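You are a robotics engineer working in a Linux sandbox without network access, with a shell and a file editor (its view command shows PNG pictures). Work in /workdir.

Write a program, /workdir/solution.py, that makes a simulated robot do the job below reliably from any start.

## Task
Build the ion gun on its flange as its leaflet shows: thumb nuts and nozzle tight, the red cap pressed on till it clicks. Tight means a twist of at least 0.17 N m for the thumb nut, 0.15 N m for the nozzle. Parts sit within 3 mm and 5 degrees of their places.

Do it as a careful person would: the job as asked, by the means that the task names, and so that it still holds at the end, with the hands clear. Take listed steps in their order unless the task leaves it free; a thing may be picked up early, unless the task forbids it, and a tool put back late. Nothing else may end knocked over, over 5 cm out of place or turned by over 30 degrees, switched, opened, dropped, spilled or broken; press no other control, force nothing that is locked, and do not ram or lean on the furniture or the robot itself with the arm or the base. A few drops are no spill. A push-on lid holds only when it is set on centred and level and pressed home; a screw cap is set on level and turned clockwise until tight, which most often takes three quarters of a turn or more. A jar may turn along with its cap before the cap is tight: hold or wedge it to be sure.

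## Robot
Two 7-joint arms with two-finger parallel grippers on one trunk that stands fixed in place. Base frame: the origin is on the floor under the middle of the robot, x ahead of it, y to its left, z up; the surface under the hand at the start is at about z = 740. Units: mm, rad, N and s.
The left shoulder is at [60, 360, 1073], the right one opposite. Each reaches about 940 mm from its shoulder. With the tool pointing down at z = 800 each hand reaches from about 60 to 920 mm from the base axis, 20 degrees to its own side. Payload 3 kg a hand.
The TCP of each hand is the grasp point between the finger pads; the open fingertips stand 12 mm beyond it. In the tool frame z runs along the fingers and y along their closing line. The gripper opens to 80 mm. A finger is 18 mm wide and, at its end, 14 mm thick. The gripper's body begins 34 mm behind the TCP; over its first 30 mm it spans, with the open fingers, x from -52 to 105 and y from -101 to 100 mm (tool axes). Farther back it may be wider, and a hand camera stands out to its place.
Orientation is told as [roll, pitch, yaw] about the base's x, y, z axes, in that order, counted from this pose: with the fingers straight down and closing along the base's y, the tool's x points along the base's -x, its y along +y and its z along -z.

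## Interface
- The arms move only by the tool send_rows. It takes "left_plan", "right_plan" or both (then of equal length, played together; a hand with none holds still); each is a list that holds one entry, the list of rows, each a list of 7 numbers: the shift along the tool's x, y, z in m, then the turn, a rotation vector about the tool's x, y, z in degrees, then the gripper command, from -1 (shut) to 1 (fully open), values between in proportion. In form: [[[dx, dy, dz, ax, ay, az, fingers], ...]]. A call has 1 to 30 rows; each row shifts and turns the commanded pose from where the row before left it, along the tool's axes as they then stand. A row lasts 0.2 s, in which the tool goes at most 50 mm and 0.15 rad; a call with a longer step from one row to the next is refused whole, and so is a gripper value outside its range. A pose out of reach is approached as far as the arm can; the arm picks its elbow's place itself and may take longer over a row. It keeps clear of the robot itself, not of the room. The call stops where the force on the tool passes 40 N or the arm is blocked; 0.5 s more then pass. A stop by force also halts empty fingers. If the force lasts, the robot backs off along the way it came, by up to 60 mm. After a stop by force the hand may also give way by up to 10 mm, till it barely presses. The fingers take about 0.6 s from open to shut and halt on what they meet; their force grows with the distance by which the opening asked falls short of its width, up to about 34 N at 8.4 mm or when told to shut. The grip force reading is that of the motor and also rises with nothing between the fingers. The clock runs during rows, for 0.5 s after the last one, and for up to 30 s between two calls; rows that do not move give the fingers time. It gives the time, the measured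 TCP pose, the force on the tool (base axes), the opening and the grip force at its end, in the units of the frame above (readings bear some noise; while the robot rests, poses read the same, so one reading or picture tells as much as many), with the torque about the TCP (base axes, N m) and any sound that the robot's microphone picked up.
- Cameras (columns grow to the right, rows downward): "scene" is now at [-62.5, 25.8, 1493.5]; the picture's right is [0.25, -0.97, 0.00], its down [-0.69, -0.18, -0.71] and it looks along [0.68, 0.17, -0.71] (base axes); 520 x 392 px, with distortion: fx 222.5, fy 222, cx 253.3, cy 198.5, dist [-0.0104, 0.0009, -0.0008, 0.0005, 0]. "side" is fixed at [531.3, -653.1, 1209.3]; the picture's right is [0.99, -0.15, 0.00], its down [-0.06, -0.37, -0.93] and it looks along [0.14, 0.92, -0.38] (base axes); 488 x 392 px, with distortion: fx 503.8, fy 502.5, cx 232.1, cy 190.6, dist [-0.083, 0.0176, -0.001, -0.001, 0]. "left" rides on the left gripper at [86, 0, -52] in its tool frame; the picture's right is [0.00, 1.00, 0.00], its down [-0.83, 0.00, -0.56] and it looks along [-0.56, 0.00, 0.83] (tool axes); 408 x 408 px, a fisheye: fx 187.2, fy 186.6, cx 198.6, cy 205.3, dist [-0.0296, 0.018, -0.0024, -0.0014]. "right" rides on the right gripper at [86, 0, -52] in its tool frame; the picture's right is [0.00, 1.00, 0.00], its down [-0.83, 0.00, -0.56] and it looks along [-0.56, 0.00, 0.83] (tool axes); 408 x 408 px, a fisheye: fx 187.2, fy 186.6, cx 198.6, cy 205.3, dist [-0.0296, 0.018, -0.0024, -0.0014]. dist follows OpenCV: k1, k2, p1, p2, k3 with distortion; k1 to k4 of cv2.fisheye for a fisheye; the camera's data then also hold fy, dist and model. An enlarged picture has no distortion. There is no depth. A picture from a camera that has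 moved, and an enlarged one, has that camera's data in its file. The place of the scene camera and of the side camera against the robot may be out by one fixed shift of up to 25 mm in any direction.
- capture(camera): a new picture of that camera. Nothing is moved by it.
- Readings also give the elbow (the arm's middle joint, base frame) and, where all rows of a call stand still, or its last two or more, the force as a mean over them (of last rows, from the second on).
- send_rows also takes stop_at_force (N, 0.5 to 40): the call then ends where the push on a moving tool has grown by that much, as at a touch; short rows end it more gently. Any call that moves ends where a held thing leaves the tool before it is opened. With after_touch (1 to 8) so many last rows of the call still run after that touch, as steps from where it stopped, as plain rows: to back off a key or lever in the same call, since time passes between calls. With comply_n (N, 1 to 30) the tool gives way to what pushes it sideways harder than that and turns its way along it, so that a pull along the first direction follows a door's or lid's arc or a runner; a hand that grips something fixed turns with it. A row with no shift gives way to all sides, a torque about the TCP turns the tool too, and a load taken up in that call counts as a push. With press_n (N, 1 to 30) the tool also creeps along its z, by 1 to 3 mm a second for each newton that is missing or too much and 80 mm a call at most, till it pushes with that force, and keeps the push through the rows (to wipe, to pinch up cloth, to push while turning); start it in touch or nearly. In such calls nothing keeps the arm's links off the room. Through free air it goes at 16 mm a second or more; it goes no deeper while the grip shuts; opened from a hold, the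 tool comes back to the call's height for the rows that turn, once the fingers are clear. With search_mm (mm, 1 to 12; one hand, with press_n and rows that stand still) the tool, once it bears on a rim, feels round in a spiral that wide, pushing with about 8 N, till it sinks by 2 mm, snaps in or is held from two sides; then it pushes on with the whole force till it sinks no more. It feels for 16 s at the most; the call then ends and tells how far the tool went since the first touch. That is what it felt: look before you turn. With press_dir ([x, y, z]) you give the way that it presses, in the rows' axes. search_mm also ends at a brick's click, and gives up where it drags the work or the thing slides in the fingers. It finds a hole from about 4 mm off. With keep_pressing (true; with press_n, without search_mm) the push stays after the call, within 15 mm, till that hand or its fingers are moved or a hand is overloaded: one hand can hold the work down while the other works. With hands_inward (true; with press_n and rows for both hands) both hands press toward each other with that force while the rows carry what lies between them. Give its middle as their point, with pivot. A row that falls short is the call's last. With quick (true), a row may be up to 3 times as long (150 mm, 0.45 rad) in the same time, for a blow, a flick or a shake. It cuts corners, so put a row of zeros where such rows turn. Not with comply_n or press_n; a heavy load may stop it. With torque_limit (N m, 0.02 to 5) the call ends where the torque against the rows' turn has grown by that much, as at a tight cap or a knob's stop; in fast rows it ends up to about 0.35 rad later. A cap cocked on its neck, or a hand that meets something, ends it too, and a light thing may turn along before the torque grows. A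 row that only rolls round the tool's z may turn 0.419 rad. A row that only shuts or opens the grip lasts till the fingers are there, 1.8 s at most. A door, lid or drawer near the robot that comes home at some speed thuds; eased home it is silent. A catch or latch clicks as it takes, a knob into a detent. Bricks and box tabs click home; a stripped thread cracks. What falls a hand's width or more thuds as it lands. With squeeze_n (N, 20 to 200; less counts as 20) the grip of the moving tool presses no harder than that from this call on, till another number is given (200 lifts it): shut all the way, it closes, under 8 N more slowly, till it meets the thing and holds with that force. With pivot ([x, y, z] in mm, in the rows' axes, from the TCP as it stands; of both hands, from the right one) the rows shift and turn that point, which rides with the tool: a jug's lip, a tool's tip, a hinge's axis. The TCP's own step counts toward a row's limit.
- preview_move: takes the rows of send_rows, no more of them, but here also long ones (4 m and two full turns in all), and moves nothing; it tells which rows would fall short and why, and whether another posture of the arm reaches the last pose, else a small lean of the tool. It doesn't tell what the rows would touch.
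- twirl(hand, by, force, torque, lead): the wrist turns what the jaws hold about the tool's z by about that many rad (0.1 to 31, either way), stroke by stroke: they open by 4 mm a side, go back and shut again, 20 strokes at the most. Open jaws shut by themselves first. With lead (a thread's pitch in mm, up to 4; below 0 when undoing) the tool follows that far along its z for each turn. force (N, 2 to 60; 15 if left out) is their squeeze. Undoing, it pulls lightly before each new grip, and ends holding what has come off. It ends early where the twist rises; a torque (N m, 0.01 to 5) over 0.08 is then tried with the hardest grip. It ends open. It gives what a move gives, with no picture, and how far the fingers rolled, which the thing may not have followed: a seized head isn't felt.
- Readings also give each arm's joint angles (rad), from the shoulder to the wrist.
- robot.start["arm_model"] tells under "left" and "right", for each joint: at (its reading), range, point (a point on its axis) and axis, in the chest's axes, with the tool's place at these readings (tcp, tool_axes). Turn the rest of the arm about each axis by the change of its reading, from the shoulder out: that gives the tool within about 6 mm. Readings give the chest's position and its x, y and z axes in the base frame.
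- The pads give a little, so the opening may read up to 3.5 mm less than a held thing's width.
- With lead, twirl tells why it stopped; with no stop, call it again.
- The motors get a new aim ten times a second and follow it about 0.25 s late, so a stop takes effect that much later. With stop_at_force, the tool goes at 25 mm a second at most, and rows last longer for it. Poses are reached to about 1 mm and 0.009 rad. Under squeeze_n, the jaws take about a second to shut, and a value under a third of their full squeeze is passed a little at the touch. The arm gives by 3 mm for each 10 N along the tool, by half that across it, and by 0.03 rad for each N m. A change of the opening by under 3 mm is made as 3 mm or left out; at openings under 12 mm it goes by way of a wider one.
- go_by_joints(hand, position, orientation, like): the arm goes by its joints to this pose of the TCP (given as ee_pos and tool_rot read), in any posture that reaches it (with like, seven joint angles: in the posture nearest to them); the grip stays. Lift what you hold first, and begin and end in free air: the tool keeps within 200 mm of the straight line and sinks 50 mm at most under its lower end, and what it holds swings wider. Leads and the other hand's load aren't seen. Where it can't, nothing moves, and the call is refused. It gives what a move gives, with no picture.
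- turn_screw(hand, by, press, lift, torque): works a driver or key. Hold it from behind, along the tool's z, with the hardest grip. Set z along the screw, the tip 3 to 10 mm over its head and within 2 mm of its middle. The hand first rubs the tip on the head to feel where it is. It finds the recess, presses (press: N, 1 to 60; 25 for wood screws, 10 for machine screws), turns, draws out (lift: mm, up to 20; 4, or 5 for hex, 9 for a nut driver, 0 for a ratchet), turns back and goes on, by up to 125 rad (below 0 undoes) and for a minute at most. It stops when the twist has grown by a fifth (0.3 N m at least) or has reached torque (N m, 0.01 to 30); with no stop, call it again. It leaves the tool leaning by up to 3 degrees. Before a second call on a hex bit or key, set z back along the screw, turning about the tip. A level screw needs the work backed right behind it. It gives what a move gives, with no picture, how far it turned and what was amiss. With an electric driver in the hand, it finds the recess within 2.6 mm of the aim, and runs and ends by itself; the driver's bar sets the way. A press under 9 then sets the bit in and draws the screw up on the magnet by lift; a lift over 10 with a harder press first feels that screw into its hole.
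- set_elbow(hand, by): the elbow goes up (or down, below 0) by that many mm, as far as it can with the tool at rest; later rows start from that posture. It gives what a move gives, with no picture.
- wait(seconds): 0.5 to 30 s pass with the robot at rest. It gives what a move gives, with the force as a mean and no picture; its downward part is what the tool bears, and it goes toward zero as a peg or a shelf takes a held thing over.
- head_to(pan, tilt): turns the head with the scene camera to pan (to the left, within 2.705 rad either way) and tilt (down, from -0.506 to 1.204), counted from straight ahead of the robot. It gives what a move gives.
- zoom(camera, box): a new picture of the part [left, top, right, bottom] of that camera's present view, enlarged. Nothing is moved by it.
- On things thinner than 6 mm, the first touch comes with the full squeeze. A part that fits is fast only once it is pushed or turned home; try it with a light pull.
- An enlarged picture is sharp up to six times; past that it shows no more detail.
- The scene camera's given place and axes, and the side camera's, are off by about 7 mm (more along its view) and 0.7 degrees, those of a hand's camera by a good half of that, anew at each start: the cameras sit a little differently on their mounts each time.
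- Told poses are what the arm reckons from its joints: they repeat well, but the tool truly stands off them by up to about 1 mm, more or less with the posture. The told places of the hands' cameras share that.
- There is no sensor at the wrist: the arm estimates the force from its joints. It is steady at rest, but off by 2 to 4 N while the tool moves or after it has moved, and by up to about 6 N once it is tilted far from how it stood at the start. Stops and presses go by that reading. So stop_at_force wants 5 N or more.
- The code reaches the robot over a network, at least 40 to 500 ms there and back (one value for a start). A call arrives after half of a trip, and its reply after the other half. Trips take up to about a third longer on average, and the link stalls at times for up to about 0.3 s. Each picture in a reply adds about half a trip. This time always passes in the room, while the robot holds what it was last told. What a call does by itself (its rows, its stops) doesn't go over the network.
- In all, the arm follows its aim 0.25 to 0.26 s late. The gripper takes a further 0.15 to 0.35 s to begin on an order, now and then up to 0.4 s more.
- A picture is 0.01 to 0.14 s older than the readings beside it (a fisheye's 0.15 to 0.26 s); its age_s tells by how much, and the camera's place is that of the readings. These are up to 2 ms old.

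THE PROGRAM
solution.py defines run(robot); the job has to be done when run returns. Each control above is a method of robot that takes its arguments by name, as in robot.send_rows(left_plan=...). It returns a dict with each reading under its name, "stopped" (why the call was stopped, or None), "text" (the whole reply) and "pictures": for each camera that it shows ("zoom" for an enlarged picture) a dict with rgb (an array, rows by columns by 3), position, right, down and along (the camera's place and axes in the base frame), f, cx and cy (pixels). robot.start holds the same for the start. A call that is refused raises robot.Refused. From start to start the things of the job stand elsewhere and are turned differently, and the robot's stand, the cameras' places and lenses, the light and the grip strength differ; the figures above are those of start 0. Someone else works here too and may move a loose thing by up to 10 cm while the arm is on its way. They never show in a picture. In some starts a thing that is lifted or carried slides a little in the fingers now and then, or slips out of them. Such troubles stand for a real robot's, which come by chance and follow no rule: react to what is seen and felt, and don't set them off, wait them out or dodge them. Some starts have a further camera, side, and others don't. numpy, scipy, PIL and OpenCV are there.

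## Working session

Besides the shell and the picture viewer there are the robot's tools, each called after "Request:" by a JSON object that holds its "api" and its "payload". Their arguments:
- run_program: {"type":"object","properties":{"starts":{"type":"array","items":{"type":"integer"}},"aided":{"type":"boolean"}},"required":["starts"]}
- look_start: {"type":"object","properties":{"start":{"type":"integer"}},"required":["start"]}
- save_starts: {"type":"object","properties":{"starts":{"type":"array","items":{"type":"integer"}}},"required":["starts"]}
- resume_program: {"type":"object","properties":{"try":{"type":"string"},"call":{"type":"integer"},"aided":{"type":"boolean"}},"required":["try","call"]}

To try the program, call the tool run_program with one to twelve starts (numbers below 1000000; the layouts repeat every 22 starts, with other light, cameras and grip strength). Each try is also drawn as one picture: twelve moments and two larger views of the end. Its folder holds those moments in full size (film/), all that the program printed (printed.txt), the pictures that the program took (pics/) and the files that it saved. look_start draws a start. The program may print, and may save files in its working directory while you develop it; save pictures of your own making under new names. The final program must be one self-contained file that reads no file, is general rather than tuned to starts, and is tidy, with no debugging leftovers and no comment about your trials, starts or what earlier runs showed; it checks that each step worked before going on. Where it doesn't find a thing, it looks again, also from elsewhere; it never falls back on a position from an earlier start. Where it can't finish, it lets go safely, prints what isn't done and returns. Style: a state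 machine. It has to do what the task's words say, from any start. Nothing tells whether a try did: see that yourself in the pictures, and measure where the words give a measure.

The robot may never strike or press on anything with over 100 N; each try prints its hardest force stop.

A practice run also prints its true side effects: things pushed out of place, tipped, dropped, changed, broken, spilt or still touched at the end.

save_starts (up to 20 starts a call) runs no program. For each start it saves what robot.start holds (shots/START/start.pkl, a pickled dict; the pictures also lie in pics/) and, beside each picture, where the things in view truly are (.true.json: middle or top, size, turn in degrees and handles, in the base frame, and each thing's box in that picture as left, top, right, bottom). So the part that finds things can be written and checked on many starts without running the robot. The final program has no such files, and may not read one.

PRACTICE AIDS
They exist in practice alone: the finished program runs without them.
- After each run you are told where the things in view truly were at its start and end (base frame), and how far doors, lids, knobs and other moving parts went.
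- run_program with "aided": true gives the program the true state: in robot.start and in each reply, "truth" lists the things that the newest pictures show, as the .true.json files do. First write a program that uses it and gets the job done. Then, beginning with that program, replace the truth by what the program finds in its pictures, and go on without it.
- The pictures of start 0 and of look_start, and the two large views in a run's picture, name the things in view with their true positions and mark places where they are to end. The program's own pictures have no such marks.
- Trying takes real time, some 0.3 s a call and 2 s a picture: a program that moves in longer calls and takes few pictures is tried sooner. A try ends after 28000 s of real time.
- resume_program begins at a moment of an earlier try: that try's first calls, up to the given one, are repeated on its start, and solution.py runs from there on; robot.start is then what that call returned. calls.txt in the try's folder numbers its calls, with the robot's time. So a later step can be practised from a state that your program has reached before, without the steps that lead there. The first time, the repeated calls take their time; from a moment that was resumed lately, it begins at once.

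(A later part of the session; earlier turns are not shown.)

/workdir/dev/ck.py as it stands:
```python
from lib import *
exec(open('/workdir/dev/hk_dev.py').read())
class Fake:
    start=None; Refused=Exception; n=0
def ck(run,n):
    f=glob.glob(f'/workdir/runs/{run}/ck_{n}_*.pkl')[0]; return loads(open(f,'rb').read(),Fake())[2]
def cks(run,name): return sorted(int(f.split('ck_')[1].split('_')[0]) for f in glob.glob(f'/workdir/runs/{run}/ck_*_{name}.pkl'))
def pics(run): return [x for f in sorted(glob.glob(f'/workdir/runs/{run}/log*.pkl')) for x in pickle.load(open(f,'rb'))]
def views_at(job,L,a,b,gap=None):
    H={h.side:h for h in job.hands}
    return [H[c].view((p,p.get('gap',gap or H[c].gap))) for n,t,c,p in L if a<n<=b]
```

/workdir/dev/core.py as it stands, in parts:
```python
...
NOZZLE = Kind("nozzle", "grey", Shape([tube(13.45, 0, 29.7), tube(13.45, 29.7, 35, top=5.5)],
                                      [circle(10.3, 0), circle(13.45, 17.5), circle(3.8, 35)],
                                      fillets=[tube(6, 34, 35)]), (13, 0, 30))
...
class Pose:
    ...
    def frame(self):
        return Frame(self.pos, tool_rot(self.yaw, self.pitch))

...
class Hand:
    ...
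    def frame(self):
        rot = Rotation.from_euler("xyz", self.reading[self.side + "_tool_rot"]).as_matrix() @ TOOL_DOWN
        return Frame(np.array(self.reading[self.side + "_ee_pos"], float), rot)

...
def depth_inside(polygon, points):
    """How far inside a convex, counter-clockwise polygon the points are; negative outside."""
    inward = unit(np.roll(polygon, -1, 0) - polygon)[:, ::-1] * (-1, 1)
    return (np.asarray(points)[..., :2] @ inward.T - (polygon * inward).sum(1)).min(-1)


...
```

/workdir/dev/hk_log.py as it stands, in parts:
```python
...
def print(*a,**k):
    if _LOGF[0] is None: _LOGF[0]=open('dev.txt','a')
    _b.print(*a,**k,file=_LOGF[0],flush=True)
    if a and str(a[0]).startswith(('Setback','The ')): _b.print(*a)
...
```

Request:
{"api": "run_program", "payload": {"starts": [44,48,51,54,56,59,62,63,82,86]}}

```text
start 44: the program ran to its end; ended at 1426 s after 1003 calls; force stops 0; side effects: none; picture: runs/029_start44/film.png
truly, at the start (base frame, mm): ring magnet middle [565.0, 434.0, 757.0], turned -24.0 degrees; cathode middle [641.0, 311.0, 757.0], turned 114.0 degrees; long spacer middle [652.0, 85.0, 764.0], turned 168.0 degrees; long spacer middle [561.0, 364.0, 764.0], turned 175.0 degrees; long spacer middle [778.0, 68.0, 764.0], turned 18.0 degrees; anode plate middle [660.0, 426.0, 759.0], turned 10.0 degrees; medium spacer middle [686.0, 351.0, 760.0], turned -69.0 degrees; medium spacer middle [604.0, 306.0, 760.0], turned 40.0 degrees; medium spacer middle [808.0, 74.0, 760.0], turned 153.0 degrees; extractor plate middle [767.0, 478.0, 758.0], turned -90.0 degrees; short spacer middle [661.0, -33.0, 758.0], turned 157.0 degrees; short spacer middle [583.0, 51.0, 758.0], turned -89.0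 degrees; short spacer middle [868.0, -6.0, 746.0], turned 57.0 degrees; front plate middle [762.0, 358.0, 758.0], turned -90.0 degrees; aperture insert middle [577.0, 487.0, 759.0], turned -175.0 degrees; thumb nut middle [660.0, -85.0, 750.0], turned -66.0 degrees
truly, at the end (base frame, mm): ring magnet middle [693.0, 233.0, 775.0], turned -9.0 degrees; cathode middle [693.0, 232.0, 785.0], turned 83.0 degrees; long spacer middle [731.0, 232.0, 782.0], turned 169.0 degrees; long spacer middle [674.0, 265.0, 782.0], turned 164.0 degrees; long spacer middle [673.0, 200.0, 782.0], turned -4.0 degrees; anode plate middle [689.0, 241.0, 801.0], turned 29.0 degrees; medium spacer middle [675.0, 266.0, 804.0], turned -71.0 degrees; medium spacer middle [673.0, 200.0, 804.0], turned 72.0 degrees; medium spacer middle [731.0, 232.0, 804.0], turned 77.0 degrees; extractor plate middle [702.0, 232.0, 818.0], turned -91.0 degrees; short spacer middle [675.0, 266.0, 821.0], turned 156.0 degrees; short spacer middle [730.0, 232.0, 821.0], turned -91.0 degrees; short spacer middle [673.0, 200.0, 821.0], turned 70.0 degrees; front plate middle [703.0, 232.0, 834.0], turned -91.0 degrees; aperture insert middle [693.0, 233.0, 842.0], turned -177.0 degrees; thumb nut middle [675.0, 266.0, 840.0], turned -19.0 degrees
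Fitted: ring magnet
Fitted: cathode
Fitted: long spacer
Fitted: long spacer
Fitted: long spacer
Fitted: anode plate
Fitted: medium spacer
Fitted: medium spacer
Fitted: medium spacer
Fitted: extractor plate
Fitted: short spacer
Fitted: short spacer
Fitted: short spacer
Fitted: front plate
Setback: the left hand was stopped: stopped in row 4 (left hand): the held thing left the tool; the commanded pose is now the measured one
The thumb nut has slipped out of the fingers.
Fitted: thumb nut
Fitted: thumb nut
Fitted: thumb nut
Fitted: aperture insert
Setback: the left hand was stopped: stopped in row 3 (left hand): the held thing left the tool; the commanded pose is now the measured one
The nozzle has slipped out of the fingers.
Fitted: nozzle
Fitted: red cap
The ion gun is built.

start 48: the program ran to its end; ended at 1647 s after 1077 calls; force stops 0; side effects: none; picture: runs/029_start48/film.png
truly, at the start (base frame, mm): ring magnet middle [709.0, 217.0, 757.0], turned 12.0 degrees; cathode middle [562.0, 117.0, 745.0], turned 16.0 degrees; long spacer middle [649.0, -63.0, 764.0], turned -33.0 degrees; long spacer middle [708.0, 172.0, 764.0], turned 102.0 degrees; long spacer middle [793.0, -42.0, 764.0], turned -92.0 degrees; anode plate middle [631.0, 384.0, 758.0], turned 112.0 degrees; medium spacer middle [559.0, -22.0, 748.0], turned -21.0 degrees; medium spacer middle [583.0, 216.0, 760.0], turned 109.0 degrees; medium spacer middle [806.0, -114.0, 760.0], turned -113.0 degrees; extractor plate middle [792.0, 308.0, 758.0], turned -92.0 degrees; short spacer middle [850.0, -243.0, 746.0], turned 173.0 degrees; short spacer middle [855.0, -206.0, 746.0], turned 124.0 degrees; short spacer middle [618.0, -239.0, 758.0], turned -137.0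 degrees; front plate middle [784.0, 189.0, 758.0], turned -92.0 degrees; aperture insert middle [609.0, -25.0, 759.0], turned 38.0 degrees; thumb nut middle [850.0, -135.0, 750.0], turned -30.0 degrees
truly, at the end (base frame, mm): ring magnet middle [711.0, 66.0, 775.0], turned -6.0 degrees; cathode middle [711.0, 66.0, 785.0], turned -47.0 degrees; long spacer middle [694.0, 99.0, 782.0], turned -35.0 degrees; long spacer middle [749.0, 64.0, 782.0], turned 99.0 degrees; long spacer middle [690.0, 33.0, 782.0], turned -95.0 degrees; anode plate middle [707.0, 74.0, 801.0], turned 27.0 degrees; medium spacer middle [691.0, 34.0, 804.0], turned 6.0 degrees; medium spacer middle [694.0, 99.0, 804.0], turned 135.0 degrees; medium spacer middle [749.0, 64.0, 804.0], turned -118.0 degrees; extractor plate middle [720.0, 65.0, 818.0], turned -93.0 degrees; short spacer middle [691.0, 33.0, 821.0], turned 157.0 degrees; short spacer middle [749.0, 64.0, 821.0], turned 128.0 degrees; short spacer middle [694.0, 99.0, 821.0], turned -139.0 degrees; front plate middle [721.0, 66.0, 834.0], turned -93.0 degrees; aperture insert middle [711.0, 66.0, 842.0], turned 53.0 degrees; thumb nut middle [694.0, 99.0, 840.0], turned -72.0 degrees
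Fitted: ring magnet
Fitted: cathode
Fitted: long spacer
Fitted: long spacer
Fitted: long spacer
Fitted: anode plate
Fitted: medium spacer
Fitted: medium spacer
Fitted: medium spacer
Fitted: extractor plate
Fitted: short spacer
Fitted: short spacer
Fitted: short spacer
Fitted: front plate
Fitted: thumb nut
Setback: the right hand was stopped: stopped in row 4 (right hand): the held thing left the tool; the commanded pose is now the measured one
The thumb nut has slipped out of the fingers.
Fitted: thumb nut
Fitted: thumb nut
Fitted: aperture insert
Fitted: nozzle
Fitted: red cap
The ion gun is built.

start 51: the program ran to its end; ended at 1456 s after 1080 calls; force stops 0; side effects: none; picture: runs/029_start51/film.png
truly, at the start (base frame, mm): ring magnet middle [554.0, 44.0, 754.0], turned 107.0 degrees; cathode middle [647.0, 332.0, 757.0], turned 62.0 degrees; long spacer middle [543.0, -27.0, 746.0], turned 98.0 degrees; long spacer middle [687.0, 270.0, 764.0], turned 131.0 degrees; long spacer middle [783.0, -54.0, 764.0], turned -176.0 degrees; anode plate middle [541.0, 413.0, 756.0], turned 45.0 degrees; medium spacer middle [597.0, 70.0, 760.0], turned 164.0 degrees; medium spacer middle [577.0, 233.0, 760.0], turned 135.0 degrees; medium spacer middle [867.0, -70.0, 748.0], turned -20.0 degrees; extractor plate middle [757.0, 358.0, 758.0], turned -88.0 degrees; short spacer middle [593.0, -201.0, 758.0], turned -115.0 degrees; short spacer middle [679.0, -163.0, 758.0], turned -153.0 degrees; front plate middle [756.0, 238.0, 758.0], turned -88.0 degrees; aperture insert middle [539.0, 149.0, 747.0], turned -71.0 degrees; thumb nut middle [783.0, -218.0, 750.0], turned 135.0 degrees; thumb nut middle [605.0, -93.0, 762.0], turned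 19.0 degrees
truly, at the end (base frame, mm): ring magnet middle [691.0, 110.0, 775.0], turned 156.0 degrees; cathode middle [691.0, 110.0, 785.0], turned 63.0 degrees; long spacer middle [673.0, 77.0, 782.0], turned -91.0 degrees; long spacer middle [672.0, 143.0, 782.0], turned 132.0 degrees; long spacer middle [730.0, 111.0, 782.0], turned -176.0 degrees; anode plate middle [687.0, 119.0, 801.0], turned 31.0 degrees; medium spacer middle [729.0, 111.0, 804.0], turned 165.0 degrees; medium spacer middle [672.0, 143.0, 804.0], turned 167.0 degrees; medium spacer middle [673.0, 77.0, 804.0], turned -66.0 degrees; extractor plate middle [701.0, 111.0, 819.0], turned -89.0 degrees; short spacer middle [673.0, 77.0, 821.0], turned -99.0 degrees; short spacer middle [729.0, 111.0, 821.0], turned -127.0 degrees; short spacer middle [672.0, 143.0, 821.0], turned -18.0 degrees; front plate middle [701.0, 110.0, 834.0], turned -89.0 degrees; aperture insert middle [691.0, 110.0, 842.0], turned -130.0 degrees; thumb nut middle [673.0, 77.0, 840.0], turned 101.0 degrees
Fitted: ring magnet
Fitted: cathode
Fitted: long spacer
Fitted: long spacer
Fitted: long spacer
Fitted: anode plate
Fitted: medium spacer
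Fitted: medium spacer
Fitted: medium spacer
Fitted: extractor plate
Fitted: short spacer
Setback: the right hand was stopped: it fell short
Fitted: short spacer
Fitted: short spacer
Fitted: front plate
Fitted: thumb nut
Fitted: thumb nut
Fitted: thumb nut
Fitted: aperture insert
Fitted: nozzle
Fitted: red cap
The ion gun is built.

start 54: the program ran to its end; ended at 1324 s after 923 calls; force stops 1, the hardest at 58 N; side effects: none; picture: runs/029_start54/film.png
truly, at the start (base frame, mm): ring magnet middle [700.0, 87.0, 757.0], turned -176.0 degrees; cathode middle [575.0, 23.0, 757.0], turned -169.0 degrees; long spacer middle [652.0, 129.0, 764.0], turned 21.0 degrees; long spacer middle [602.0, -144.0, 764.0], turned -109.0 degrees; long spacer middle [798.0, -197.0, 764.0], turned -22.0 degrees; anode plate middle [606.0, 255.0, 759.0], turned 165.0 degrees; medium spacer middle [604.0, 103.0, 760.0], turned 134.0 degrees; medium spacer middle [638.0, -179.0, 760.0], turned -14.0 degrees; medium spacer middle [839.0, -233.0, 748.0], turned -4.0 degrees; extractor plate middle [798.0, 204.0, 758.0], turned -96.0 degrees; short spacer middle [718.0, -310.0, 758.0], turned 7.0 degrees; short spacer middle [735.0, -211.0, 758.0], turned 109.0 degrees; short spacer middle [602.0, -243.0, 758.0], turned -80.0 degrees; front plate middle [780.0, 86.0, 758.0], turned -96.0 degrees; aperture insert middle [547.0, 182.0, 747.0], turned -157.0 degrees; thumb nut middle [577.0, -358.0, 750.0], turned -138.0 degrees
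truly, at the end (base frame, mm): ring magnet middle [698.0, -31.0, 775.0], turned -168.0 degrees; cathode middle [698.0, -32.0, 785.0], turned -176.0 degrees; long spacer middle [675.0, -62.0, 782.0], turned 3.0 degrees; long spacer middle [736.0, -36.0, 782.0], turned -124.0 degrees; long spacer middle [683.0, 4.0, 782.0], turned -24.0 degrees; anode plate middle [693.0, -39.0, 801.0], turned 143.0 degrees; medium spacer middle [683.0, 3.0, 804.0], turned -175.0 degrees; medium spacer middle [735.0, -36.0, 804.0], turned -21.0 degrees; medium spacer middle [675.0, -62.0, 804.0], turned 20.0 degrees; extractor plate middle [708.0, -33.0, 819.0], turned -97.0 degrees; short spacer middle [736.0, -36.0, 821.0], turned 34.0 degrees; short spacer middle [683.0, 4.0, 821.0], turned 113.0 degrees; short spacer middle [675.0, -62.0, 821.0], turned -86.0 degrees; front plate middle [708.0, -33.0, 834.0], turned -97.0 degrees; aperture insert middle [698.0, -32.0, 842.0], turned -142.0 degrees; thumb nut middle [683.0, 4.0, 840.0], turned -167.0 degrees
Fitted: ring magnet
Fitted: cathode
Fitted: long spacer
Fitted: long spacer
Fitted: long spacer
Fitted: anode plate
Fitted: medium spacer
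Fitted: medium spacer
Fitted: medium spacer
Fitted: extractor plate
Fitted: short spacer
Fitted: short spacer
Fitted: short spacer
Fitted: front plate
Fitted: thumb nut
Fitted: thumb nut
Fitted: thumb nut
Fitted: aperture insert
Fitted: nozzle
Fitted: red cap
The ion gun is built.

start 56: the program ran to its end; ended at 1498 s after 1104 calls; force stops 0; side effects: none; picture: runs/029_start56/film.png
truly, at the start (base frame, mm): ring magnet middle [598.0, 158.0, 753.0], turned 84.0 degrees; cathode middle [743.0, 383.0, 757.0], turned -160.0 degrees; long spacer middle [688.0, 174.0, 764.0], turned 21.0 degrees; long spacer middle [612.0, 202.0, 764.0], turned -37.0 degrees; long spacer middle [875.0, -100.0, 752.0], turned 118.0 degrees; anode plate middle [663.0, 414.0, 758.0], turned -76.0 degrees; medium spacer middle [581.0, 47.0, 748.0], turned 10.0 degrees; medium spacer middle [595.0, -39.0, 760.0], turned 110.0 degrees; medium spacer middle [785.0, -103.0, 760.0], turned 54.0 degrees; extractor plate middle [835.0, 325.0, 758.0], turned -96.0 degrees; short spacer middle [591.0, -91.0, 758.0], turned -172.0 degrees; short spacer middle [685.0, -86.0, 758.0], turned -42.0 degrees; short spacer middle [747.0, -199.0, 758.0], turned -134.0 degrees; front plate middle [817.0, 206.0, 758.0], turned -96.0 degrees; aperture insert middle [761.0, 289.0, 759.0], turned 105.0 degrees; thumb nut middle [816.0, -239.0, 750.0], turned -167.0 degrees
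truly, at the end (base frame, mm): ring magnet middle [734.0, 90.0, 775.0], turned 82.0 degrees; cathode middle [734.0, 90.0, 785.0], turned -167.0 degrees; long spacer middle [772.0, 85.0, 782.0], turned 14.0 degrees; long spacer middle [720.0, 125.0, 782.0], turned -44.0 degrees; long spacer middle [711.0, 59.0, 782.0], turned 71.0 degrees; anode plate middle [743.0, 89.0, 801.0], turned -97.0 degrees; medium spacer middle [711.0, 59.0, 804.0], turned 32.0 degrees; medium spacer middle [772.0, 84.0, 804.0], turned 101.0 degrees; medium spacer middle [720.0, 125.0, 804.0], turned -22.0 degrees; extractor plate middle [744.0, 88.0, 818.0], turned -98.0 degrees; short spacer middle [711.0, 60.0, 821.0], turned -165.0 degrees; short spacer middle [719.0, 125.0, 821.0], turned 24.0 degrees; short spacer middle [771.0, 84.0, 821.0], turned -169.0 degrees; front plate middle [744.0, 88.0, 834.0], turned -97.0 degrees; aperture insert middle [735.0, 89.0, 842.0], turned 98.0 degrees; thumb nut middle [711.0, 59.0, 840.0], turned 168.0 degrees
Setback: the left hand was stopped: stopped in row 4 (left hand): the held thing left the tool; the commanded pose is now the measured one
The ring magnet has slipped out of the fingers.
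Fitted: ring magnet
Fitted: cathode
Fitted: long spacer
Fitted: long spacer
Fitted: long spacer
Fitted: anode plate
Fitted: medium spacer
Fitted: medium spacer
Fitted: medium spacer
Fitted: extractor plate
Fitted: short spacer
Fitted: short spacer
Fitted: short spacer
Fitted: front plate
Fitted: thumb nut
Fitted: thumb nut
Fitted: thumb nut
Fitted: aperture insert
Setback: the left hand was stopped: stopped in row 4 (left hand): the held thing left the tool; the commanded pose is now the measured one
The nozzle has slipped out of the fingers.
Fitted: nozzle
Setback: the left hand was stopped: stopped in row 8 (left hand): the held thing left the tool; the commanded pose is now the measured one
The red cap has slipped out of the fingers.
Fitted: red cap
The ion gun is built.

start 59: the program ran to its end; ended at 1587 s after 1118 calls; force stops 0; side effects: none; picture: runs/029_start59/film.png
truly, at the start (base frame, mm): ring magnet middle [534.0, 398.0, 753.0], turned -132.0 degrees; cathode middle [628.0, -1.0, 757.0], turned -8.0 degrees; long spacer middle [542.0, 214.0, 752.0], turned 131.0 degrees; long spacer middle [545.0, 98.0, 746.0], turned -84.0 degrees; long spacer middle [866.0, -11.0, 752.0], turned 0.0 degrees; anode plate middle [561.0, 307.0, 759.0], turned -153.0 degrees; medium spacer middle [613.0, 162.0, 760.0], turned -103.0 degrees; medium spacer middle [629.0, 35.0, 760.0], turned -10.0 degrees; medium spacer middle [844.0, -47.0, 760.0], turned -4.0 degrees; extractor plate middle [753.0, 376.0, 758.0], turned -84.0 degrees; short spacer middle [863.0, -236.0, 746.0], turned -20.0 degrees; short spacer middle [766.0, -227.0, 746.0], turned -72.0 degrees; short spacer middle [699.0, -261.0, 746.0], turned -125.0 degrees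; front plate middle [761.0, 256.0, 758.0], turned -84.0 degrees; aperture insert middle [646.0, 284.0, 759.0], turned -106.0 degrees; thumb nut middle [630.0, -229.0, 750.0], turned 155.0 degrees
truly, at the end (base frame, mm): ring magnet middle [704.0, 125.0, 775.0], turned 145.0 degrees; cathode middle [704.0, 124.0, 785.0], turned 42.0 degrees; long spacer middle [741.0, 127.0, 782.0], turned 136.0 degrees; long spacer middle [682.0, 155.0, 782.0], turned 38.0 degrees; long spacer middle [688.0, 90.0, 782.0], turned -68.0 degrees; anode plate middle [699.0, 116.0, 801.0], turned 155.0 degrees; medium spacer middle [742.0, 127.0, 804.0], turned -84.0 degrees; medium spacer middle [682.0, 156.0, 804.0], turned -5.0 degrees; medium spacer middle [687.0, 90.0, 804.0], turned -21.0 degrees; extractor plate middle [713.0, 126.0, 818.0], turned -85.0 degrees; short spacer middle [688.0, 90.0, 821.0], turned 23.0 degrees; short spacer middle [683.0, 156.0, 821.0], turned -87.0 degrees; short spacer middle [742.0, 127.0, 821.0], turned -140.0 degrees; front plate middle [713.0, 125.0, 834.0], turned -85.0 degrees; aperture insert middle [704.0, 124.0, 842.0], turned -86.0 degrees; thumb nut middle [688.0, 90.0, 840.0], turned 109.0 degrees
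Fitted: ring magnet
Fitted: cathode
Fitted: long spacer
Fitted: long spacer
Setback: the left hand was stopped: it fell short
Fitted: long spacer
Fitted: anode plate
Fitted: medium spacer
Fitted: medium spacer
Fitted: medium spacer
Fitted: extractor plate
Fitted: short spacer
Fitted: short spacer
Fitted: short spacer
Fitted: front plate
Fitted: thumb nut
Fitted: thumb nut
Fitted: thumb nut
Fitted: aperture insert
Fitted: nozzle
Fitted: red cap
The ion gun is built.

start 62: the program ran to its end; ended at 1600 s after 1115 calls; force stops 0; side effects: none; picture: runs/029_start62/film.png
truly, at the start (base frame, mm): ring magnet middle [595.0, 50.0, 757.0], turned 164.0 degrees; cathode middle [568.0, -42.0, 749.0], turned 84.0 degrees; long spacer middle [592.0, 162.0, 752.0], turned -35.0 degrees; long spacer middle [679.0, -70.0, 764.0], turned -123.0 degrees; long spacer middle [843.0, -80.0, 764.0], turned 115.0 degrees; anode plate middle [701.0, 370.0, 759.0], turned 24.0 degrees; medium spacer middle [709.0, -61.0, 760.0], turned -103.0 degrees; medium spacer middle [659.0, 15.0, 760.0], turned 103.0 degrees; medium spacer middle [799.0, -78.0, 760.0], turned -96.0 degrees; extractor plate middle [830.0, 319.0, 758.0], turned -96.0 degrees; short spacer middle [840.0, -148.0, 758.0], turned 18.0 degrees; short spacer middle [734.0, -246.0, 746.0], turned -154.0 degrees; short spacer middle [714.0, -97.0, 758.0], turned -59.0 degrees; front plate middle [813.0, 200.0, 758.0], turned -96.0 degrees; aperture insert middle [591.0, 207.0, 747.0], turned -160.0 degrees; thumb nut middle [797.0, -273.0, 750.0], turned -130.0 degrees
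truly, at the end (base frame, mm): ring magnet middle [730.0, 83.0, 775.0], turned 157.0 degrees; cathode middle [730.0, 83.0, 785.0], turned 165.0 degrees; long spacer middle [716.0, 118.0, 782.0], turned -40.0 degrees; long spacer middle [768.0, 78.0, 782.0], turned -116.0 degrees; long spacer middle [708.0, 53.0, 782.0], turned 93.0 degrees; anode plate middle [727.0, 91.0, 801.0], turned 23.0 degrees; medium spacer middle [716.0, 119.0, 804.0], turned -111.0 degrees; medium spacer middle [768.0, 78.0, 804.0], turned 95.0 degrees; medium spacer middle [707.0, 53.0, 804.0], turned -145.0 degrees; extractor plate middle [740.0, 82.0, 818.0], turned -97.0 degrees; short spacer middle [708.0, 53.0, 821.0], turned -42.0 degrees; short spacer middle [715.0, 119.0, 821.0], turned 146.0 degrees; short spacer middle [768.0, 78.0, 821.0], turned -37.0 degrees; front plate middle [740.0, 82.0, 834.0], turned -97.0 degrees; aperture insert middle [731.0, 83.0, 842.0], turned 153.0 degrees; thumb nut middle [707.0, 53.0, 840.0], turned 175.0 degrees
Fitted: ring magnet
Fitted: cathode
Fitted: long spacer
Fitted: long spacer
Fitted: long spacer
Fitted: anode plate
Fitted: medium spacer
Fitted: medium spacer
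Fitted: medium spacer
Fitted: extractor plate
Fitted: short spacer
Fitted: short spacer
Fitted: short spacer
Fitted: front plate
Fitted: thumb nut
Fitted: thumb nut
Fitted: thumb nut
Fitted: aperture insert
Fitted: nozzle
Fitted: red cap
The ion gun is built.

start 63: the program ran to its end; ended at 1666 s after 1238 calls; force stops 0; side effects: none; picture: runs/029_start63/film.png
truly, at the start (base frame, mm): ring magnet middle [666.0, 241.0, 757.0], turned 33.0 degrees; cathode middle [555.0, -36.0, 745.0], turned 32.0 degrees; long spacer middle [630.0, 55.0, 764.0], turned -9.0 degrees; long spacer middle [565.0, 11.0, 752.0], turned -176.0 degrees; long spacer middle [794.0, 24.0, 764.0], turned -89.0 degrees; anode plate middle [661.0, 415.0, 759.0], turned -171.0 degrees; medium spacer middle [566.0, -98.0, 748.0], turned -86.0 degrees; medium spacer middle [664.0, 302.0, 760.0], turned -9.0 degrees; medium spacer middle [838.0, -26.0, 760.0], turned 121.0 degrees; extractor plate middle [778.0, 374.0, 758.0], turned -89.0 degrees; short spacer middle [598.0, -102.0, 758.0], turned 141.0 degrees; short spacer middle [680.0, -267.0, 746.0], turned 174.0 degrees; short spacer middle [691.0, -190.0, 746.0], turned 43.0 degrees; front plate middle [775.0, 253.0, 758.0], turned -89.0 degrees; aperture insert middle [598.0, 342.0, 759.0], turned 110.0 degrees; thumb nut middle [737.0, -225.0, 750.0], turned -3.0 degrees
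truly, at the end (base frame, mm): ring magnet middle [707.0, 127.0, 775.0], turned 32.0 degrees; cathode middle [707.0, 127.0, 785.0], turned -135.0 degrees; long spacer middle [689.0, 160.0, 782.0], turned -12.0 degrees; long spacer middle [688.0, 95.0, 782.0], turned -172.0 degrees; long spacer middle [745.0, 126.0, 782.0], turned -107.0 degrees; anode plate middle [702.0, 120.0, 801.0], turned 150.0 degrees; medium spacer middle [688.0, 94.0, 804.0], turned -57.0 degrees; medium spacer middle [688.0, 160.0, 804.0], turned 4.0 degrees; medium spacer middle [745.0, 127.0, 804.0], turned 149.0 degrees; extractor plate middle [717.0, 127.0, 819.0], turned -90.0 degrees; short spacer middle [745.0, 127.0, 821.0], turned 140.0 degrees; short spacer middle [689.0, 160.0, 821.0], turned -142.0 degrees; short spacer middle [688.0, 94.0, 821.0], turned 12.0 degrees; front plate middle [717.0, 128.0, 834.0], turned -90.0 degrees; aperture insert middle [707.0, 128.0, 842.0], turned 109.0 degrees; thumb nut middle [745.0, 127.0, 840.0], turned -10.0 degrees
Setback: the flange was not seen
Fitted: ring magnet
Fitted: cathode
Fitted: long spacer
Fitted: long spacer
Fitted: long spacer
Fitted: anode plate
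Fitted: medium spacer
Fitted: medium spacer
Fitted: medium spacer
Fitted: extractor plate
Fitted: short spacer
Fitted: short spacer
Fitted: short spacer
Fitted: front plate
Fitted: thumb nut
Setback: the right hand was stopped: stopped in row 4 (right hand): the held thing left the tool; the commanded pose is now the measured one
The thumb nut has slipped out of the fingers.
Setback: the left hand was stopped: stopped in row 5 (left hand): the held thing left the tool; the commanded pose is now the measured one
The thumb nut has slipped out of the fingers.
Fitted: thumb nut
Fitted: thumb nut
Fitted: aperture insert
Fitted: nozzle
Fitted: red cap
The ion gun is built.

start 82: the program ran to its end; ended at 810 s after 612 calls; force stops 0; side effects: none; picture: runs/029_start82/film.png
truly, at the start (base frame, mm): ring magnet middle [610.0, 231.0, 745.0], turned 27.0 degrees; cathode middle [740.0, 157.0, 757.0], turned -162.0 degrees; long spacer middle [584.0, 75.0, 746.0], turned 82.0 degrees; long spacer middle [580.0, -74.0, 752.0], turned 82.0 degrees; long spacer middle [813.0, -68.0, 764.0], turned -96.0 degrees; anode plate middle [706.0, 361.0, 760.0], turned 128.0 degrees; medium spacer middle [660.0, 79.0, 760.0], turned -150.0 degrees; medium spacer middle [596.0, -41.0, 760.0], turned -89.0 degrees; medium spacer middle [887.0, -126.0, 748.0], turned 176.0 degrees; extractor plate middle [841.0, 281.0, 758.0], turned -96.0 degrees; short spacer middle [673.0, -195.0, 758.0], turned -32.0 degrees; short spacer middle [759.0, -337.0, 746.0], turned -45.0 degrees; short spacer middle [582.0, -324.0, 746.0], turned 102.0 degrees; front plate middle [823.0, 163.0, 758.0], turned -96.0 degrees; aperture insert middle [839.0, 387.0, 747.0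], turned 95.0 degrees; thumb nut middle [675.0, -307.0, 750.0], turned 94.0 degrees
truly, at the end (base frame, mm): ring magnet middle [741.0, 46.0, 775.0], turned -39.0 degrees; cathode middle [740.0, 46.0, 785.0], turned 177.0 degrees; long spacer middle [718.0, 16.0, 782.0], turned -80.0 degrees; long spacer middle [725.0, 81.0, 782.0], turned 91.0 degrees; long spacer middle [778.0, 42.0, 782.0], turned -100.0 degrees; anode plate middle [735.0, 39.0, 801.0], turned 144.0 degrees; medium spacer middle [778.0, 42.0, 804.0], turned -157.0 degrees; medium spacer middle [725.0, 81.0, 804.0], turned -81.0 degrees; medium spacer middle [965.0, -117.0, 748.0], turned 176.0 degrees; extractor plate middle [841.0, 281.0, 758.0], turned -96.0 degrees; short spacer middle [673.0, -195.0, 758.0], turned -32.0 degrees; short spacer middle [759.0, -337.0, 746.0], turned -45.0 degrees; short spacer middle [582.0, -324.0, 746.0], turned 102.0 degrees; front plate middle [823.0, 163.0, 758.0], turned -96.0 degrees; aperture insert middle [839.0, 387.0, 747.0], turned 95.0 degrees; thumb nut middle [675.0, -307.0, 750.0], turned 94.0 degrees
Fitted: ring magnet
Fitted: cathode
Fitted: long spacer
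Fitted: long spacer
Fitted: long spacer
Fitted: anode plate
Fitted: medium spacer
Fitted: medium spacer
Setback: the medium spacer is not seen where it was
Setback: found no way to take the medium spacer
Setback: found no way to take the medium spacer
Setback: found no way to take the medium spacer
Setback: found no way to take the medium spacer
Setback: found no way to take the medium spacer
Setback: found no way to take the medium spacer
Setback: found no way to take the medium spacer
Setback: found no way to take the medium spacer
Setback: found no way to take the medium spacer
Setback: found no way to take the medium spacer
Not done: medium spacer
Not done: extractor plate
Not done: short spacer
Not done: short spacer
Not done: short spacer
Not done: front plate
Not done: thumb nut
Not done: thumb nut
Not done: thumb nut
Not done: aperture insert
Not done: nozzle
Not done: red cap

start 86: the program ran to its end; ended at 1522 s after 1136 calls; force stops 0; side effects: gun nozzle on the floor; picture: runs/029_start86/film.png
truly, at the start (base frame, mm): ring magnet middle [616.0, 121.0, 757.0], turned 152.0 degrees; cathode middle [575.0, 207.0, 745.0], turned -108.0 degrees; long spacer middle [646.0, -2.0, 764.0], turned -7.0 degrees; long spacer middle [541.0, 26.0, 746.0], turned 95.0 degrees; long spacer middle [858.0, -45.0, 746.0], turned -97.0 degrees; anode plate middle [638.0, 385.0, 759.0], turned -160.0 degrees; medium spacer middle [553.0, 13.0, 748.0], turned 147.0 degrees; medium spacer middle [613.0, 62.0, 760.0], turned -120.0 degrees; medium spacer middle [760.0, -48.0, 760.0], turned -132.0 degrees; extractor plate middle [818.0, 375.0, 758.0], turned -97.0 degrees; short spacer middle [600.0, -109.0, 758.0], turned -180.0 degrees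; short spacer middle [621.0, -221.0, 746.0], turned -165.0 degrees; short spacer middle [565.0, -42.0, 758.0], turned 66.0 degrees; front plate middle [798.0, 256.0, 758.0], turned -97.0 degrees; aperture insert middle [735.0, 444.0, 759.0], turned -121.0 degrees; thumb nut middle [800.0, -195.0, 750.0], turned 54.0 degrees
truly, at the end (base frame, mm): ring magnet middle [714.0, 141.0, 775.0], turned 99.0 degrees; cathode middle [714.0, 141.0, 785.0], turned 4.0 degrees; long spacer middle [751.0, 136.0, 782.0], turned -3.0 degrees; long spacer middle [700.0, 176.0, 782.0], turned -180.0 degrees; long spacer middle [690.0, 110.0, 782.0], turned 170.0 degrees; anode plate middle [708.0, 133.0, 801.0], turned 142.0 degrees; medium spacer middle [690.0, 111.0, 804.0], turned 146.0 degrees; medium spacer middle [700.0, 176.0, 804.0], turned -128.0 degrees; medium spacer middle [751.0, 136.0, 804.0], turned -146.0 degrees; extractor plate middle [723.0, 139.0, 818.0], turned -98.0 degrees; short spacer middle [752.0, 135.0, 821.0], turned 172.0 degrees; short spacer middle [690.0, 111.0, 821.0], turned -173.0 degrees; short spacer middle [699.0, 176.0, 821.0], turned 96.0 degrees; front plate middle [723.0, 140.0, 834.0], turned -98.0 degrees; aperture insert middle [713.0, 141.0, 842.0], turned -130.0 degrees; thumb nut middle [690.0, 111.0, 840.0], turned 1.0 degrees
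Fitted: ring magnet
Fitted: cathode
Fitted: long spacer
Fitted: long spacer
Fitted: long spacer
Fitted: anode plate
Fitted: medium spacer
Fitted: medium spacer
Fitted: medium spacer
Fitted: extractor plate
Fitted: short spacer
Fitted: short spacer
Setback: the short spacer did not go on
Fitted: short spacer
Fitted: front plate
Fitted: thumb nut
Fitted: thumb nut
Fitted: thumb nut
Fitted: aperture insert
Setback: the left hand was stopped: stopped in row 4 (left hand): the held thing left the tool; the commanded pose is now the measured one
The nozzle has slipped out of the fingers.
Not done: nozzle
Not done: red cap
```

```bash
cd /workdir; for s in 42 64; do n=$(grep -n "Fitted: aperture" runs/028_start$s/dev.txt | tail -1 | cut -d: -f1); tail -n +$n runs/028_start$s/dev.txt | grep "saw\|plan" | head -7 | cut -c1-170; done; cd dev; python3 - <<'E'
from ck import *
j=ck('028_start64',cks('028_start64','decide')[0]); b=j.bench
print(b.table, b.mat)
for t in b.loose:
    if t.kind is NOZZLE: print(t.middle,t.frame.axis,depth_inside(b.mat,t.middle))
E
cd ..; for r in 027_start20 029_start86; do python3 - $r <<'E'
import sys
L=[l.split() for l in open(f'/workdir/runs/{sys.argv[1]}/calls.txt')]
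t=[float(l[1]) for l in L]; s=''
for k in range(len(L)-205,len(L)-140):
    n=L[k][3]
    if k%20==0: s+=f'[{k+1}]'
    s+= ('z' if n=='zoom' else 'p' if n=='preview_move' else f' {t[k]-t[k-1]:.1f} ')
print(s.replace('  ',' '))
E
done
```

```text
    saw nozzle [561.6 105.2 757.2] tilt 146 sc 128 m 0.77
    plan left nozzle take y-96 p-22 gap 35.0 put [766. 315. 774.] y60 p34 left 1 held [-8.43 -0.    4.53]
    saw nozzle [763.5 303.2 765.4] tilt 90 sc 168 m 0.70
    plan left nozzle take y-120 p43 gap 35.0 put [753. 315. 772.] y-60 p-33 left 0 held [-1.03  0.   12.9 ]
    saw nozzle [756.4 309.4 769.7] tilt 0 sc 121 m 0.73
    plan left nozzle take y30 p-0 gap 35.0 put [715. 140. 866.] y22 p0 FIT held [ 0.  0. 34.]
    saw red cap [687.3 470.  746.7] tilt 90 sc 77 m 0.77
    saw nozzle [561.1 105.4 757. ] tilt 144 sc 111 m 0.67
    plan left nozzle take y-94 p-22 gap 35.0 put [765. 315. 774.] y60 p32 left 1 held [-8.83 -0.    4.8 ]
    saw nozzle [761.6 304.1 765.2] tilt 90 sc 163 m 0.67
    plan left nozzle take y53 p-33 gap 35.0 put [759. 315. 768.] y90 p48 left 0 held [-3.56  0.01 14.07]
    saw nozzle [759.8 308.7 769.3] tilt 0 sc 93 m 0.69
    plan left nozzle take y-135 p-0 gap 35.0 put [715. 141. 865.] y-128 p0 FIT held [ 0.  0. 34.]
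    saw red cap [686.8 469.9 746.7] tilt 90 sc 74 m 0.73
[[ 466. -434.]
 [ 958. -498.]
 [ 998. -500.]
 [ 998.  710.]
 [ 644.  752.]
 [ 608.  752.]
 [ 596.  672.]
 [ 466. -416.]] [[ 543.61 -151.34]
 [ 810.63 -183.89]
 [ 885.66  431.56]
 [ 618.63  464.11]]
[559.79 106.15 757.31] [-0.01  0.65 -0.76] -15.091251956499832
pp 2.2 z 2.2 [941] 1.2 1.6 1.7 p 2.5 z 1.7 z 1.6 1.7 1.6 1.3 1.6 1.3 zp 1.9 zp 2.3 [961]zp 3.3 zpp 2.7 z 2.8 1.2 1.6 1.4 1.4 1.3 p 1.6 zp 1.9 z[981]p 3.3 zp 2.0 zzzzp 2.0 zzzzp 2.0 zzz
z 2.0 1.3 1.4 1.6 p 2.4 z 1.4 [941]z 1.5 1.5 1.5 5.2 1.2 1.6 1.4 1.2 zp 1.9 zp 2.3 zp 3.2 zp[961]p 2.6 z 2.6 1.2 1.5 1.2 1.3 1.2 p 1.2 zp 1.8 zp 3.2 zp 1.8 [981]zzzzp 1.8 zzzzp 1.8 zzzz
```

```bash
cd /workdir; cat > /tmp/sl.py <<'E'
import glob,re,numpy as np
for f in sorted(glob.glob('runs/02[2-8]_start*/dev.txt')):
    L=open(f).read().split('\n'); last={}; pend=None
    for l in L:
        m=re.match(r'\s+saw (.*) \[(.*)\] tilt (\d+)',l)
        if m:
            p=np.array(m[2].split(),float)
            if pend and pend[0]==m[1]: print(f[5:17].replace('start','').rstrip('/d'),pend[0][:9],'row',pend[2],pend[1][0].round(),'t',pend[1][1],'->',(p-pend[1][0]).round(),'t',m[3],pend[3]); pend=None
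            last[m[1]]=(p,m[3])
        m=re.match(r'\s+STOP stopped in row (\d+).*left the tool',l)
        if m: row=m[1]; snd=''
        if 'SOUND' in l: snd=l.split()[-1]
        m=re.match(r'The (.*) has slipped',l)
        if m: pend=(m[1],last[m[1]],row,snd)
E
python3 /tmp/sl.py
```

```text
022_13 anode pla row 4 [672. 245. 759.] t 0 -> [-1. -0.  0.] t 0 
022_13 nozzle row 4 [616.  26. 766.] t 90 -> [-4.  3. -0.] t 90 
023_15 thumb nut row 4 [ 630. -229.  750.] t 0 -> [ 14. 106.  12.] t 0 
023_15 nozzle row 4 [588. 202. 766.] t 90 -> [ -9. -12.  -0.] t 90 
023_16 nozzle row 12 [584. 112. 753.] t 90 -> [128. 146.  16.] t 0 thud
023_16 nozzle row 4 [712. 258. 769.] t 0 -> [-0.  0. -0.] t 0 
023_8 extractor row 4 [794. 289. 758.] t 0 -> [ 1.  0. -0.] t 0 
023_8 thumb nut row 5 [ 834. -181.  750.] t 0 -> [ 42. -12.  -0.] t 180 thud
025_0 ring magn row 4 [565. 434. 756.] t 0 -> [-2.  0.  0.] t 0 
025_0 extractor row 3 [758. 478. 757.] t 0 -> [0. 0. 0.] t 0 
026_28 thumb nut row 3 [ 631. -242.  762.] t 65 -> [-2.  4.  0.] t 65 
026_29 ring magn row 3 [639. 227. 756.] t 0 -> [-0. -2. -0.] t 0 
026_29 thumb nut row 4 [ 760. -174.  762.] t 0 -> [ 22. -45. -12.] t 0 
026_29 thumb nut row 4 [ 761. -174.  762.] t 0 -> [ 22. -45. -12.] t 0 
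026_29 nozzle row 5 [537. 212. 753.] t 90 -> [243. 106.  12.] t 90 thud
028_25 anode pla row 3 [646. 355. 759.] t 0 -> [ 1. -1.  0.] t 0 
028_25 thumb nut row 5 [671. -24. 764.] t 0 -> [ 248. -356.  -13.] t 180 
028_27 thumb nut row 4 [ 828. -179.  751.] t 0 -> [ -2. -18.   2.] t 90 
028_27 thumb nut row 6 [ 826. -196.  752.] t 90 -> [14.  4. -1.] t 67 thud
028_42 cathode row 6 [576. 206. 745.] t 0 -> [ 46. -25.  12.] t 0 thud
028_42 thumb nut row 3 [ 614. -102.  762.] t 0 -> [11.  6.  0.] t 64 
028_46 thumb nut row 5 [ 856. -239.  750.] t 0 -> [ 84. -11.   0.] t 180 
028_50 anode pla row 5 [679. 232. 759.] t 0 -> [-0. -0.  1.] t 0 
028_50 thumb nut row 4 [ 631. -235.  762.] t 0 -> [33. 76.  1.] t 66 thud
028_50 nozzle row 5 [ 630. -238.  769.] t 0 -> [-3. -2.  0.] t 0 thud
028_64 red cap row 13 [687. 470. 747.] t 90 -> [ 56. -29.  12.] t 90 thud
```

```bash
cd /workdir; ls runs/029_start63/pics | sort -n | head -12 | tr '\n' ' '; cat runs/029_start63/pics/$(ls runs/029_start63/pics | grep zoom.json | sort -n | head -1); echo; sed -n 1,140p src/c_vision.py
```

```text
000_left.json 000_left.png 000_right.json 000_right.png 000_scene.json 000_scene.png 000_side.json 000_side.png 005_zoom.json 005_zoom.png 006_zoom.json 006_zoom.png {"position": [549.2, 159.4, 1080.9], "right": [-0.0039, 1.0, -0.0009], "down": [0.8771, 0.0038, 0.4803], "along": [0.4803, 0.001, -0.8771], "f": 322.8, "cx": 339.2, "cy": 418.8, "age_s": 0.205}
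# --------------------------------------------------------------------------- pictures

CAMERA = Frame(np.array([86.0, 0, -52]), np.array([[0, -0.827, -0.562], [1, 0, 0], [0, -0.562, 0.827]]))

# Colours as (log red/green, log blue/green), after a white balance on the green table.
TABLE_TINT, MAT_TINT = np.array([-0.165, -0.21]), np.array([-0.30, 0.32])
TINTS = {
    "grey": [(0.03, -0.09), (0.0, -0.02), (0.05, -0.16)],
    "black": [(0.02, -0.05)],
    "pink": [(0.33, 0.0), (0.32, 0.14), (0.55, 0.03)],
    "brown": [(0.3, -0.35), (0.26, -0.18), (0.14, -0.33), (0.42, -0.62)],
    "copper": [(0.58, -0.65), (0.5, -0.45), (0.8, -0.95)],
    "brass": [(0.24, -0.95), (0.19, -0.7), (0.28, -1.25), (0.3, -1.6)],
    "red": [(1.3, -0.15), (1.05, 0.0), (1.6, -0.1)],
}


def sample(image, uv):
    uv = np.asarray(uv, np.float32)
    flat = uv.reshape(-1, 2)
    padded = np.zeros((-(-len(flat) // 1024) * 1024, 2), np.float32)
    padded[:len(flat)] = flat
    values = cv2.remap(image, padded.reshape(-1, 1024, 2), None, cv2.INTER_LINEAR)
    return values.reshape(len(padded), -1)[:len(flat)].reshape(uv.shape[:-1] + image.shape[2:])


def tint_of(rgb):
    logs = np.log(np.maximum(rgb, 0) + 4)
    return logs[..., ::2] - logs[..., 1:2]


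class View:
    """A picture without distortion, with its camera."""

    def __init__(self, rgb, frame, f, centre, known=None):
        self.rgb, self.frame, self.f, self.centre = rgb, frame, f, np.asarray(centre, float)
        self.known = np.ones(rgb.shape[:2], np.float32) if known is None else known
        self._worked_out = {}

    def without(self, mask):
        """The same view, with the masked pixels counted as unknown."""
        if not mask.any():
            return self
        view = View(self.rgb, self.frame, self.f, self.centre, (self.known * (1 - mask)).astype(np.float32))
        view._worked_out = self._worked_out
        return view

    def project(self, points):
        local = self.frame.local(points)
        return self.centre + self.f * local[..., :2] / np.maximum(local[..., 2:], 1e-3)

    def scale(self, point):
        return self.f / self.frame.local(point)[2]

    def floor_points(self, z):
        """Where each pixel's ray comes down to this height."""
        pixels = grid(np.arange(self.known.shape[0]), np.arange(self.known.shape[1]))[..., ::-1]
        rays = np.dstack([(pixels - self.centre) / self.f, np.ones(self.known.shape)]) @ self.frame.rot.T
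        return self.frame.pos + rays * (self.frame.pos[2] - z) / np.maximum(-rays[..., 2:], 1e-3)

    def frames(self, point):
        uv = self.project(point)
        return (uv > 0).all() and (uv < self.known.shape[::-1]).all()

    def shows(self, points):
        return sample(self.known, self.project(points)) > 0.2

    def silhouette(self, hulls, offset=(0, 0), size=None):
        mask = np.zeros(self.rgb.shape[:2] if size is None else (size, size), np.float32)
        for hull in hulls:
            if self.frame.local(hull)[:, 2].min() > 1:
                corners = np.clip((self.project(hull) - offset) * 8, -2e5, 2e5).astype(np.int32)
                cv2.fillConvexPoly(mask, cv2.convexHull(corners), 1.0, shift=3)
        return mask

    def patch(self, point, radius, scale):
        """The part round a point, as a camera aimed at it would see it with `scale` pixels a mm."""
        along = unit(point - self.frame.pos)
        down = unit(np.cross(along, self.frame.rot[:, 0]))
        frame = Frame(self.frame.pos, np.stack([np.cross(down, along), down, along], 1))
        half, f = int(np.ceil(radius * scale)), scale * np.linalg.norm(point - self.frame.pos)
        source = np.array([[self.f, 0, self.centre[0]], [0, self.f, self.centre[1]], [0, 0, 1]])
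        warp = source @ self.frame.rot.T @ frame.rot @ np.linalg.inv([[f, 0, half], [0, f, half], [0, 0, 1]])
        shrink = self.scale(point) / scale
        rgb = cv2.GaussianBlur(self.rgb, (0, 0), 0.4 * shrink) if shrink > 1.3 else self.rgb
        size = (2 * half + 1,) * 2
        rgb = cv2.warpPerspective(rgb, warp, size, flags=cv2.INTER_CUBIC | cv2.WARP_INVERSE_MAP,
                                  borderMode=cv2.BORDER_REPLICATE)
        known = cv2.warpPerspective(self.known, warp, size, flags=cv2.INTER_LINEAR | cv2.WARP_INVERSE_MAP)
        return View(rgb, frame, f, (half, half), known)

    def edges(self):
        """Per pixel: (cos, sin) of twice the edge's direction, each up to 1, and the edge's squared contrast."""
        if "edges" not in self._worked_out:
            image = cv2.GaussianBlur(np.sqrt(np.maximum(self.rgb, 0) + 8), (0, 0), 1.0)
            image = 2 * image - image.mean(2, keepdims=True)
            gx, gy = (cv2.Sobel(image, cv2.CV_32F, *d, scale=1 / 8) for d in ((1, 0), (0, 1)))
            xx, xy, yy = (gx * gx).sum(2), (gx * gy).sum(2), (gy * gy).sum(2)
            power = xx + yy
            floor = max(0.03, 6 * np.median(power))
            self._worked_out["edges"] = np.dstack([(xx - yy) / (power + floor), 2 * xy / (power + floor), power])
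        return self._worked_out["edges"]

    def ground(self):
        """How far each pixel's tint is from the table's and from the mat's."""
        tint = tint_of(cv2.GaussianBlur(self.rgb, (0, 0), 0.7))
        return np.linalg.norm(tint - TABLE_TINT, axis=2), np.linalg.norm(tint - MAT_TINT, axis=2)

    def evidence(self, colour):
        """1 where a pixel has a part's colour, -1 where it is table or mat, in between for other things."""
        if colour not in self._worked_out:
            rgb = cv2.GaussianBlur(self.rgb, (0, 0), 0.7)
            tint = tint_of(rgb)
            span = MAT_TINT - TABLE_TINT
            share = np.clip((tint - TABLE_TINT) @ span / (span @ span), 0, 1)
            off_ground = np.linalg.norm(tint - TABLE_TINT - share[..., None] * span, axis=2) / (1 + 0.7 * share)
            solid = np.clip((off_ground - 0.06) / 0.07, 0, 1)
            off = np.min([np.linalg.norm(tint - t, axis=2) / (0.11 + 0.12 * np.hypot(*t)) for t in TINTS[colour]], 0)
            own = np.clip(1.8 - off, 0, 1)
            if colour in ("grey", "black"):
                dark = np.clip((85 - rgb.mean(2)) / 20, 0, 1)
                own *= dark if colour == "black" else 1 - 0.7 * dark
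            self._worked_out[colour] = (solid * (0.6 + 1.4 * own) - 1).astype(np.float16)
        return self._worked_out[colour] * self.known ** 2


def strokes(shape, frame, view, covers=(), grain=False):
    """The shape's edges in a view: own points, pixels, unit normals and lengths in pixels."""
    points, tangents = shape.outline(frame.local(view.frame.pos), grain)
    for cover, where in covers:
        seen = ~cover.hides(where.local(frame(points)), where.local(view.frame.pos))
        points, tangents = points[seen], tangents[seen]
    uv = view.project(frame(points))
    along = view.project(frame(points + tangents)) - uv
    return points, uv, unit(along[:, ::-1] * (1, -1)), np.linalg.norm(along, axis=1)


def doubled(normals):
    return np.stack([normals[:, 0] ** 2 - normals[:, 1] ** 2, 2 * normals[:, 0] * normals[:, 1]], 1)
```

```bash
cd /workdir; python3 - <<'E'
L=[l.split() for l in open('/workdir/runs/029_start54/calls.txt')]
t=[float(l[1]) for l in L]
s=''
for k in range(760,len(L)):
    n=L[k][3]
    if k%20==0: s+=f'[{k+1}]'
    s+= ('z' if n=='zoom' else 'p' if n=='preview_move' else f' {t[k]-t[k-1]:.1f} ')
print(s.replace('  ',' '))
E
```

```text
[761]zp 3.4 zpp 5.0 z 2.2 1.1 1.4 1.8 p 3.9 z 1.6 2.0 1.2 1.3 1.6 [781]p 1.2 zp 2.1 zp 3.0 zpp 2.2 z 2.0 1.1 1.3 1.6 p 2.3 z[801] 1.2 z 1.4 1.5 1.4 1.1 1.4 1.1 zp 2.4 zp 4.0 zp 2.5 zpp[821] 4.0 z 2.4 1.2 1.4 1.7 p 3.2 z 1.6 1.9 1.0 1.4 1.6 p 3.0 zp 2.2 z[841]p 2.9 zpp 2.2 z 2.3 1.1 1.4 1.6 p 2.2 z 1.2 z 1.3 1.5 1.6 p[861] 1.2 1.1 4.2 3.1 4.2 3.2 1.2 4.3 3.6 4.1 3.8 1.2 4.2 3.7 4.7 3.9 4.0 0.9 2.7 2.8 [881] 1.6 2.4 1.3 1.2 zp 1.8 zp 4.0 zp 2.6 zpp 3.8 z 2.2 1.2 [901] 1.3 1.6 p 1.5 z 1.2 z 1.4 4.4 1.6 6.2 1.2 1.3 1.2 1.2 1.1 1.4 1.6 1.3 1.6 [921]zp 3.3 
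```

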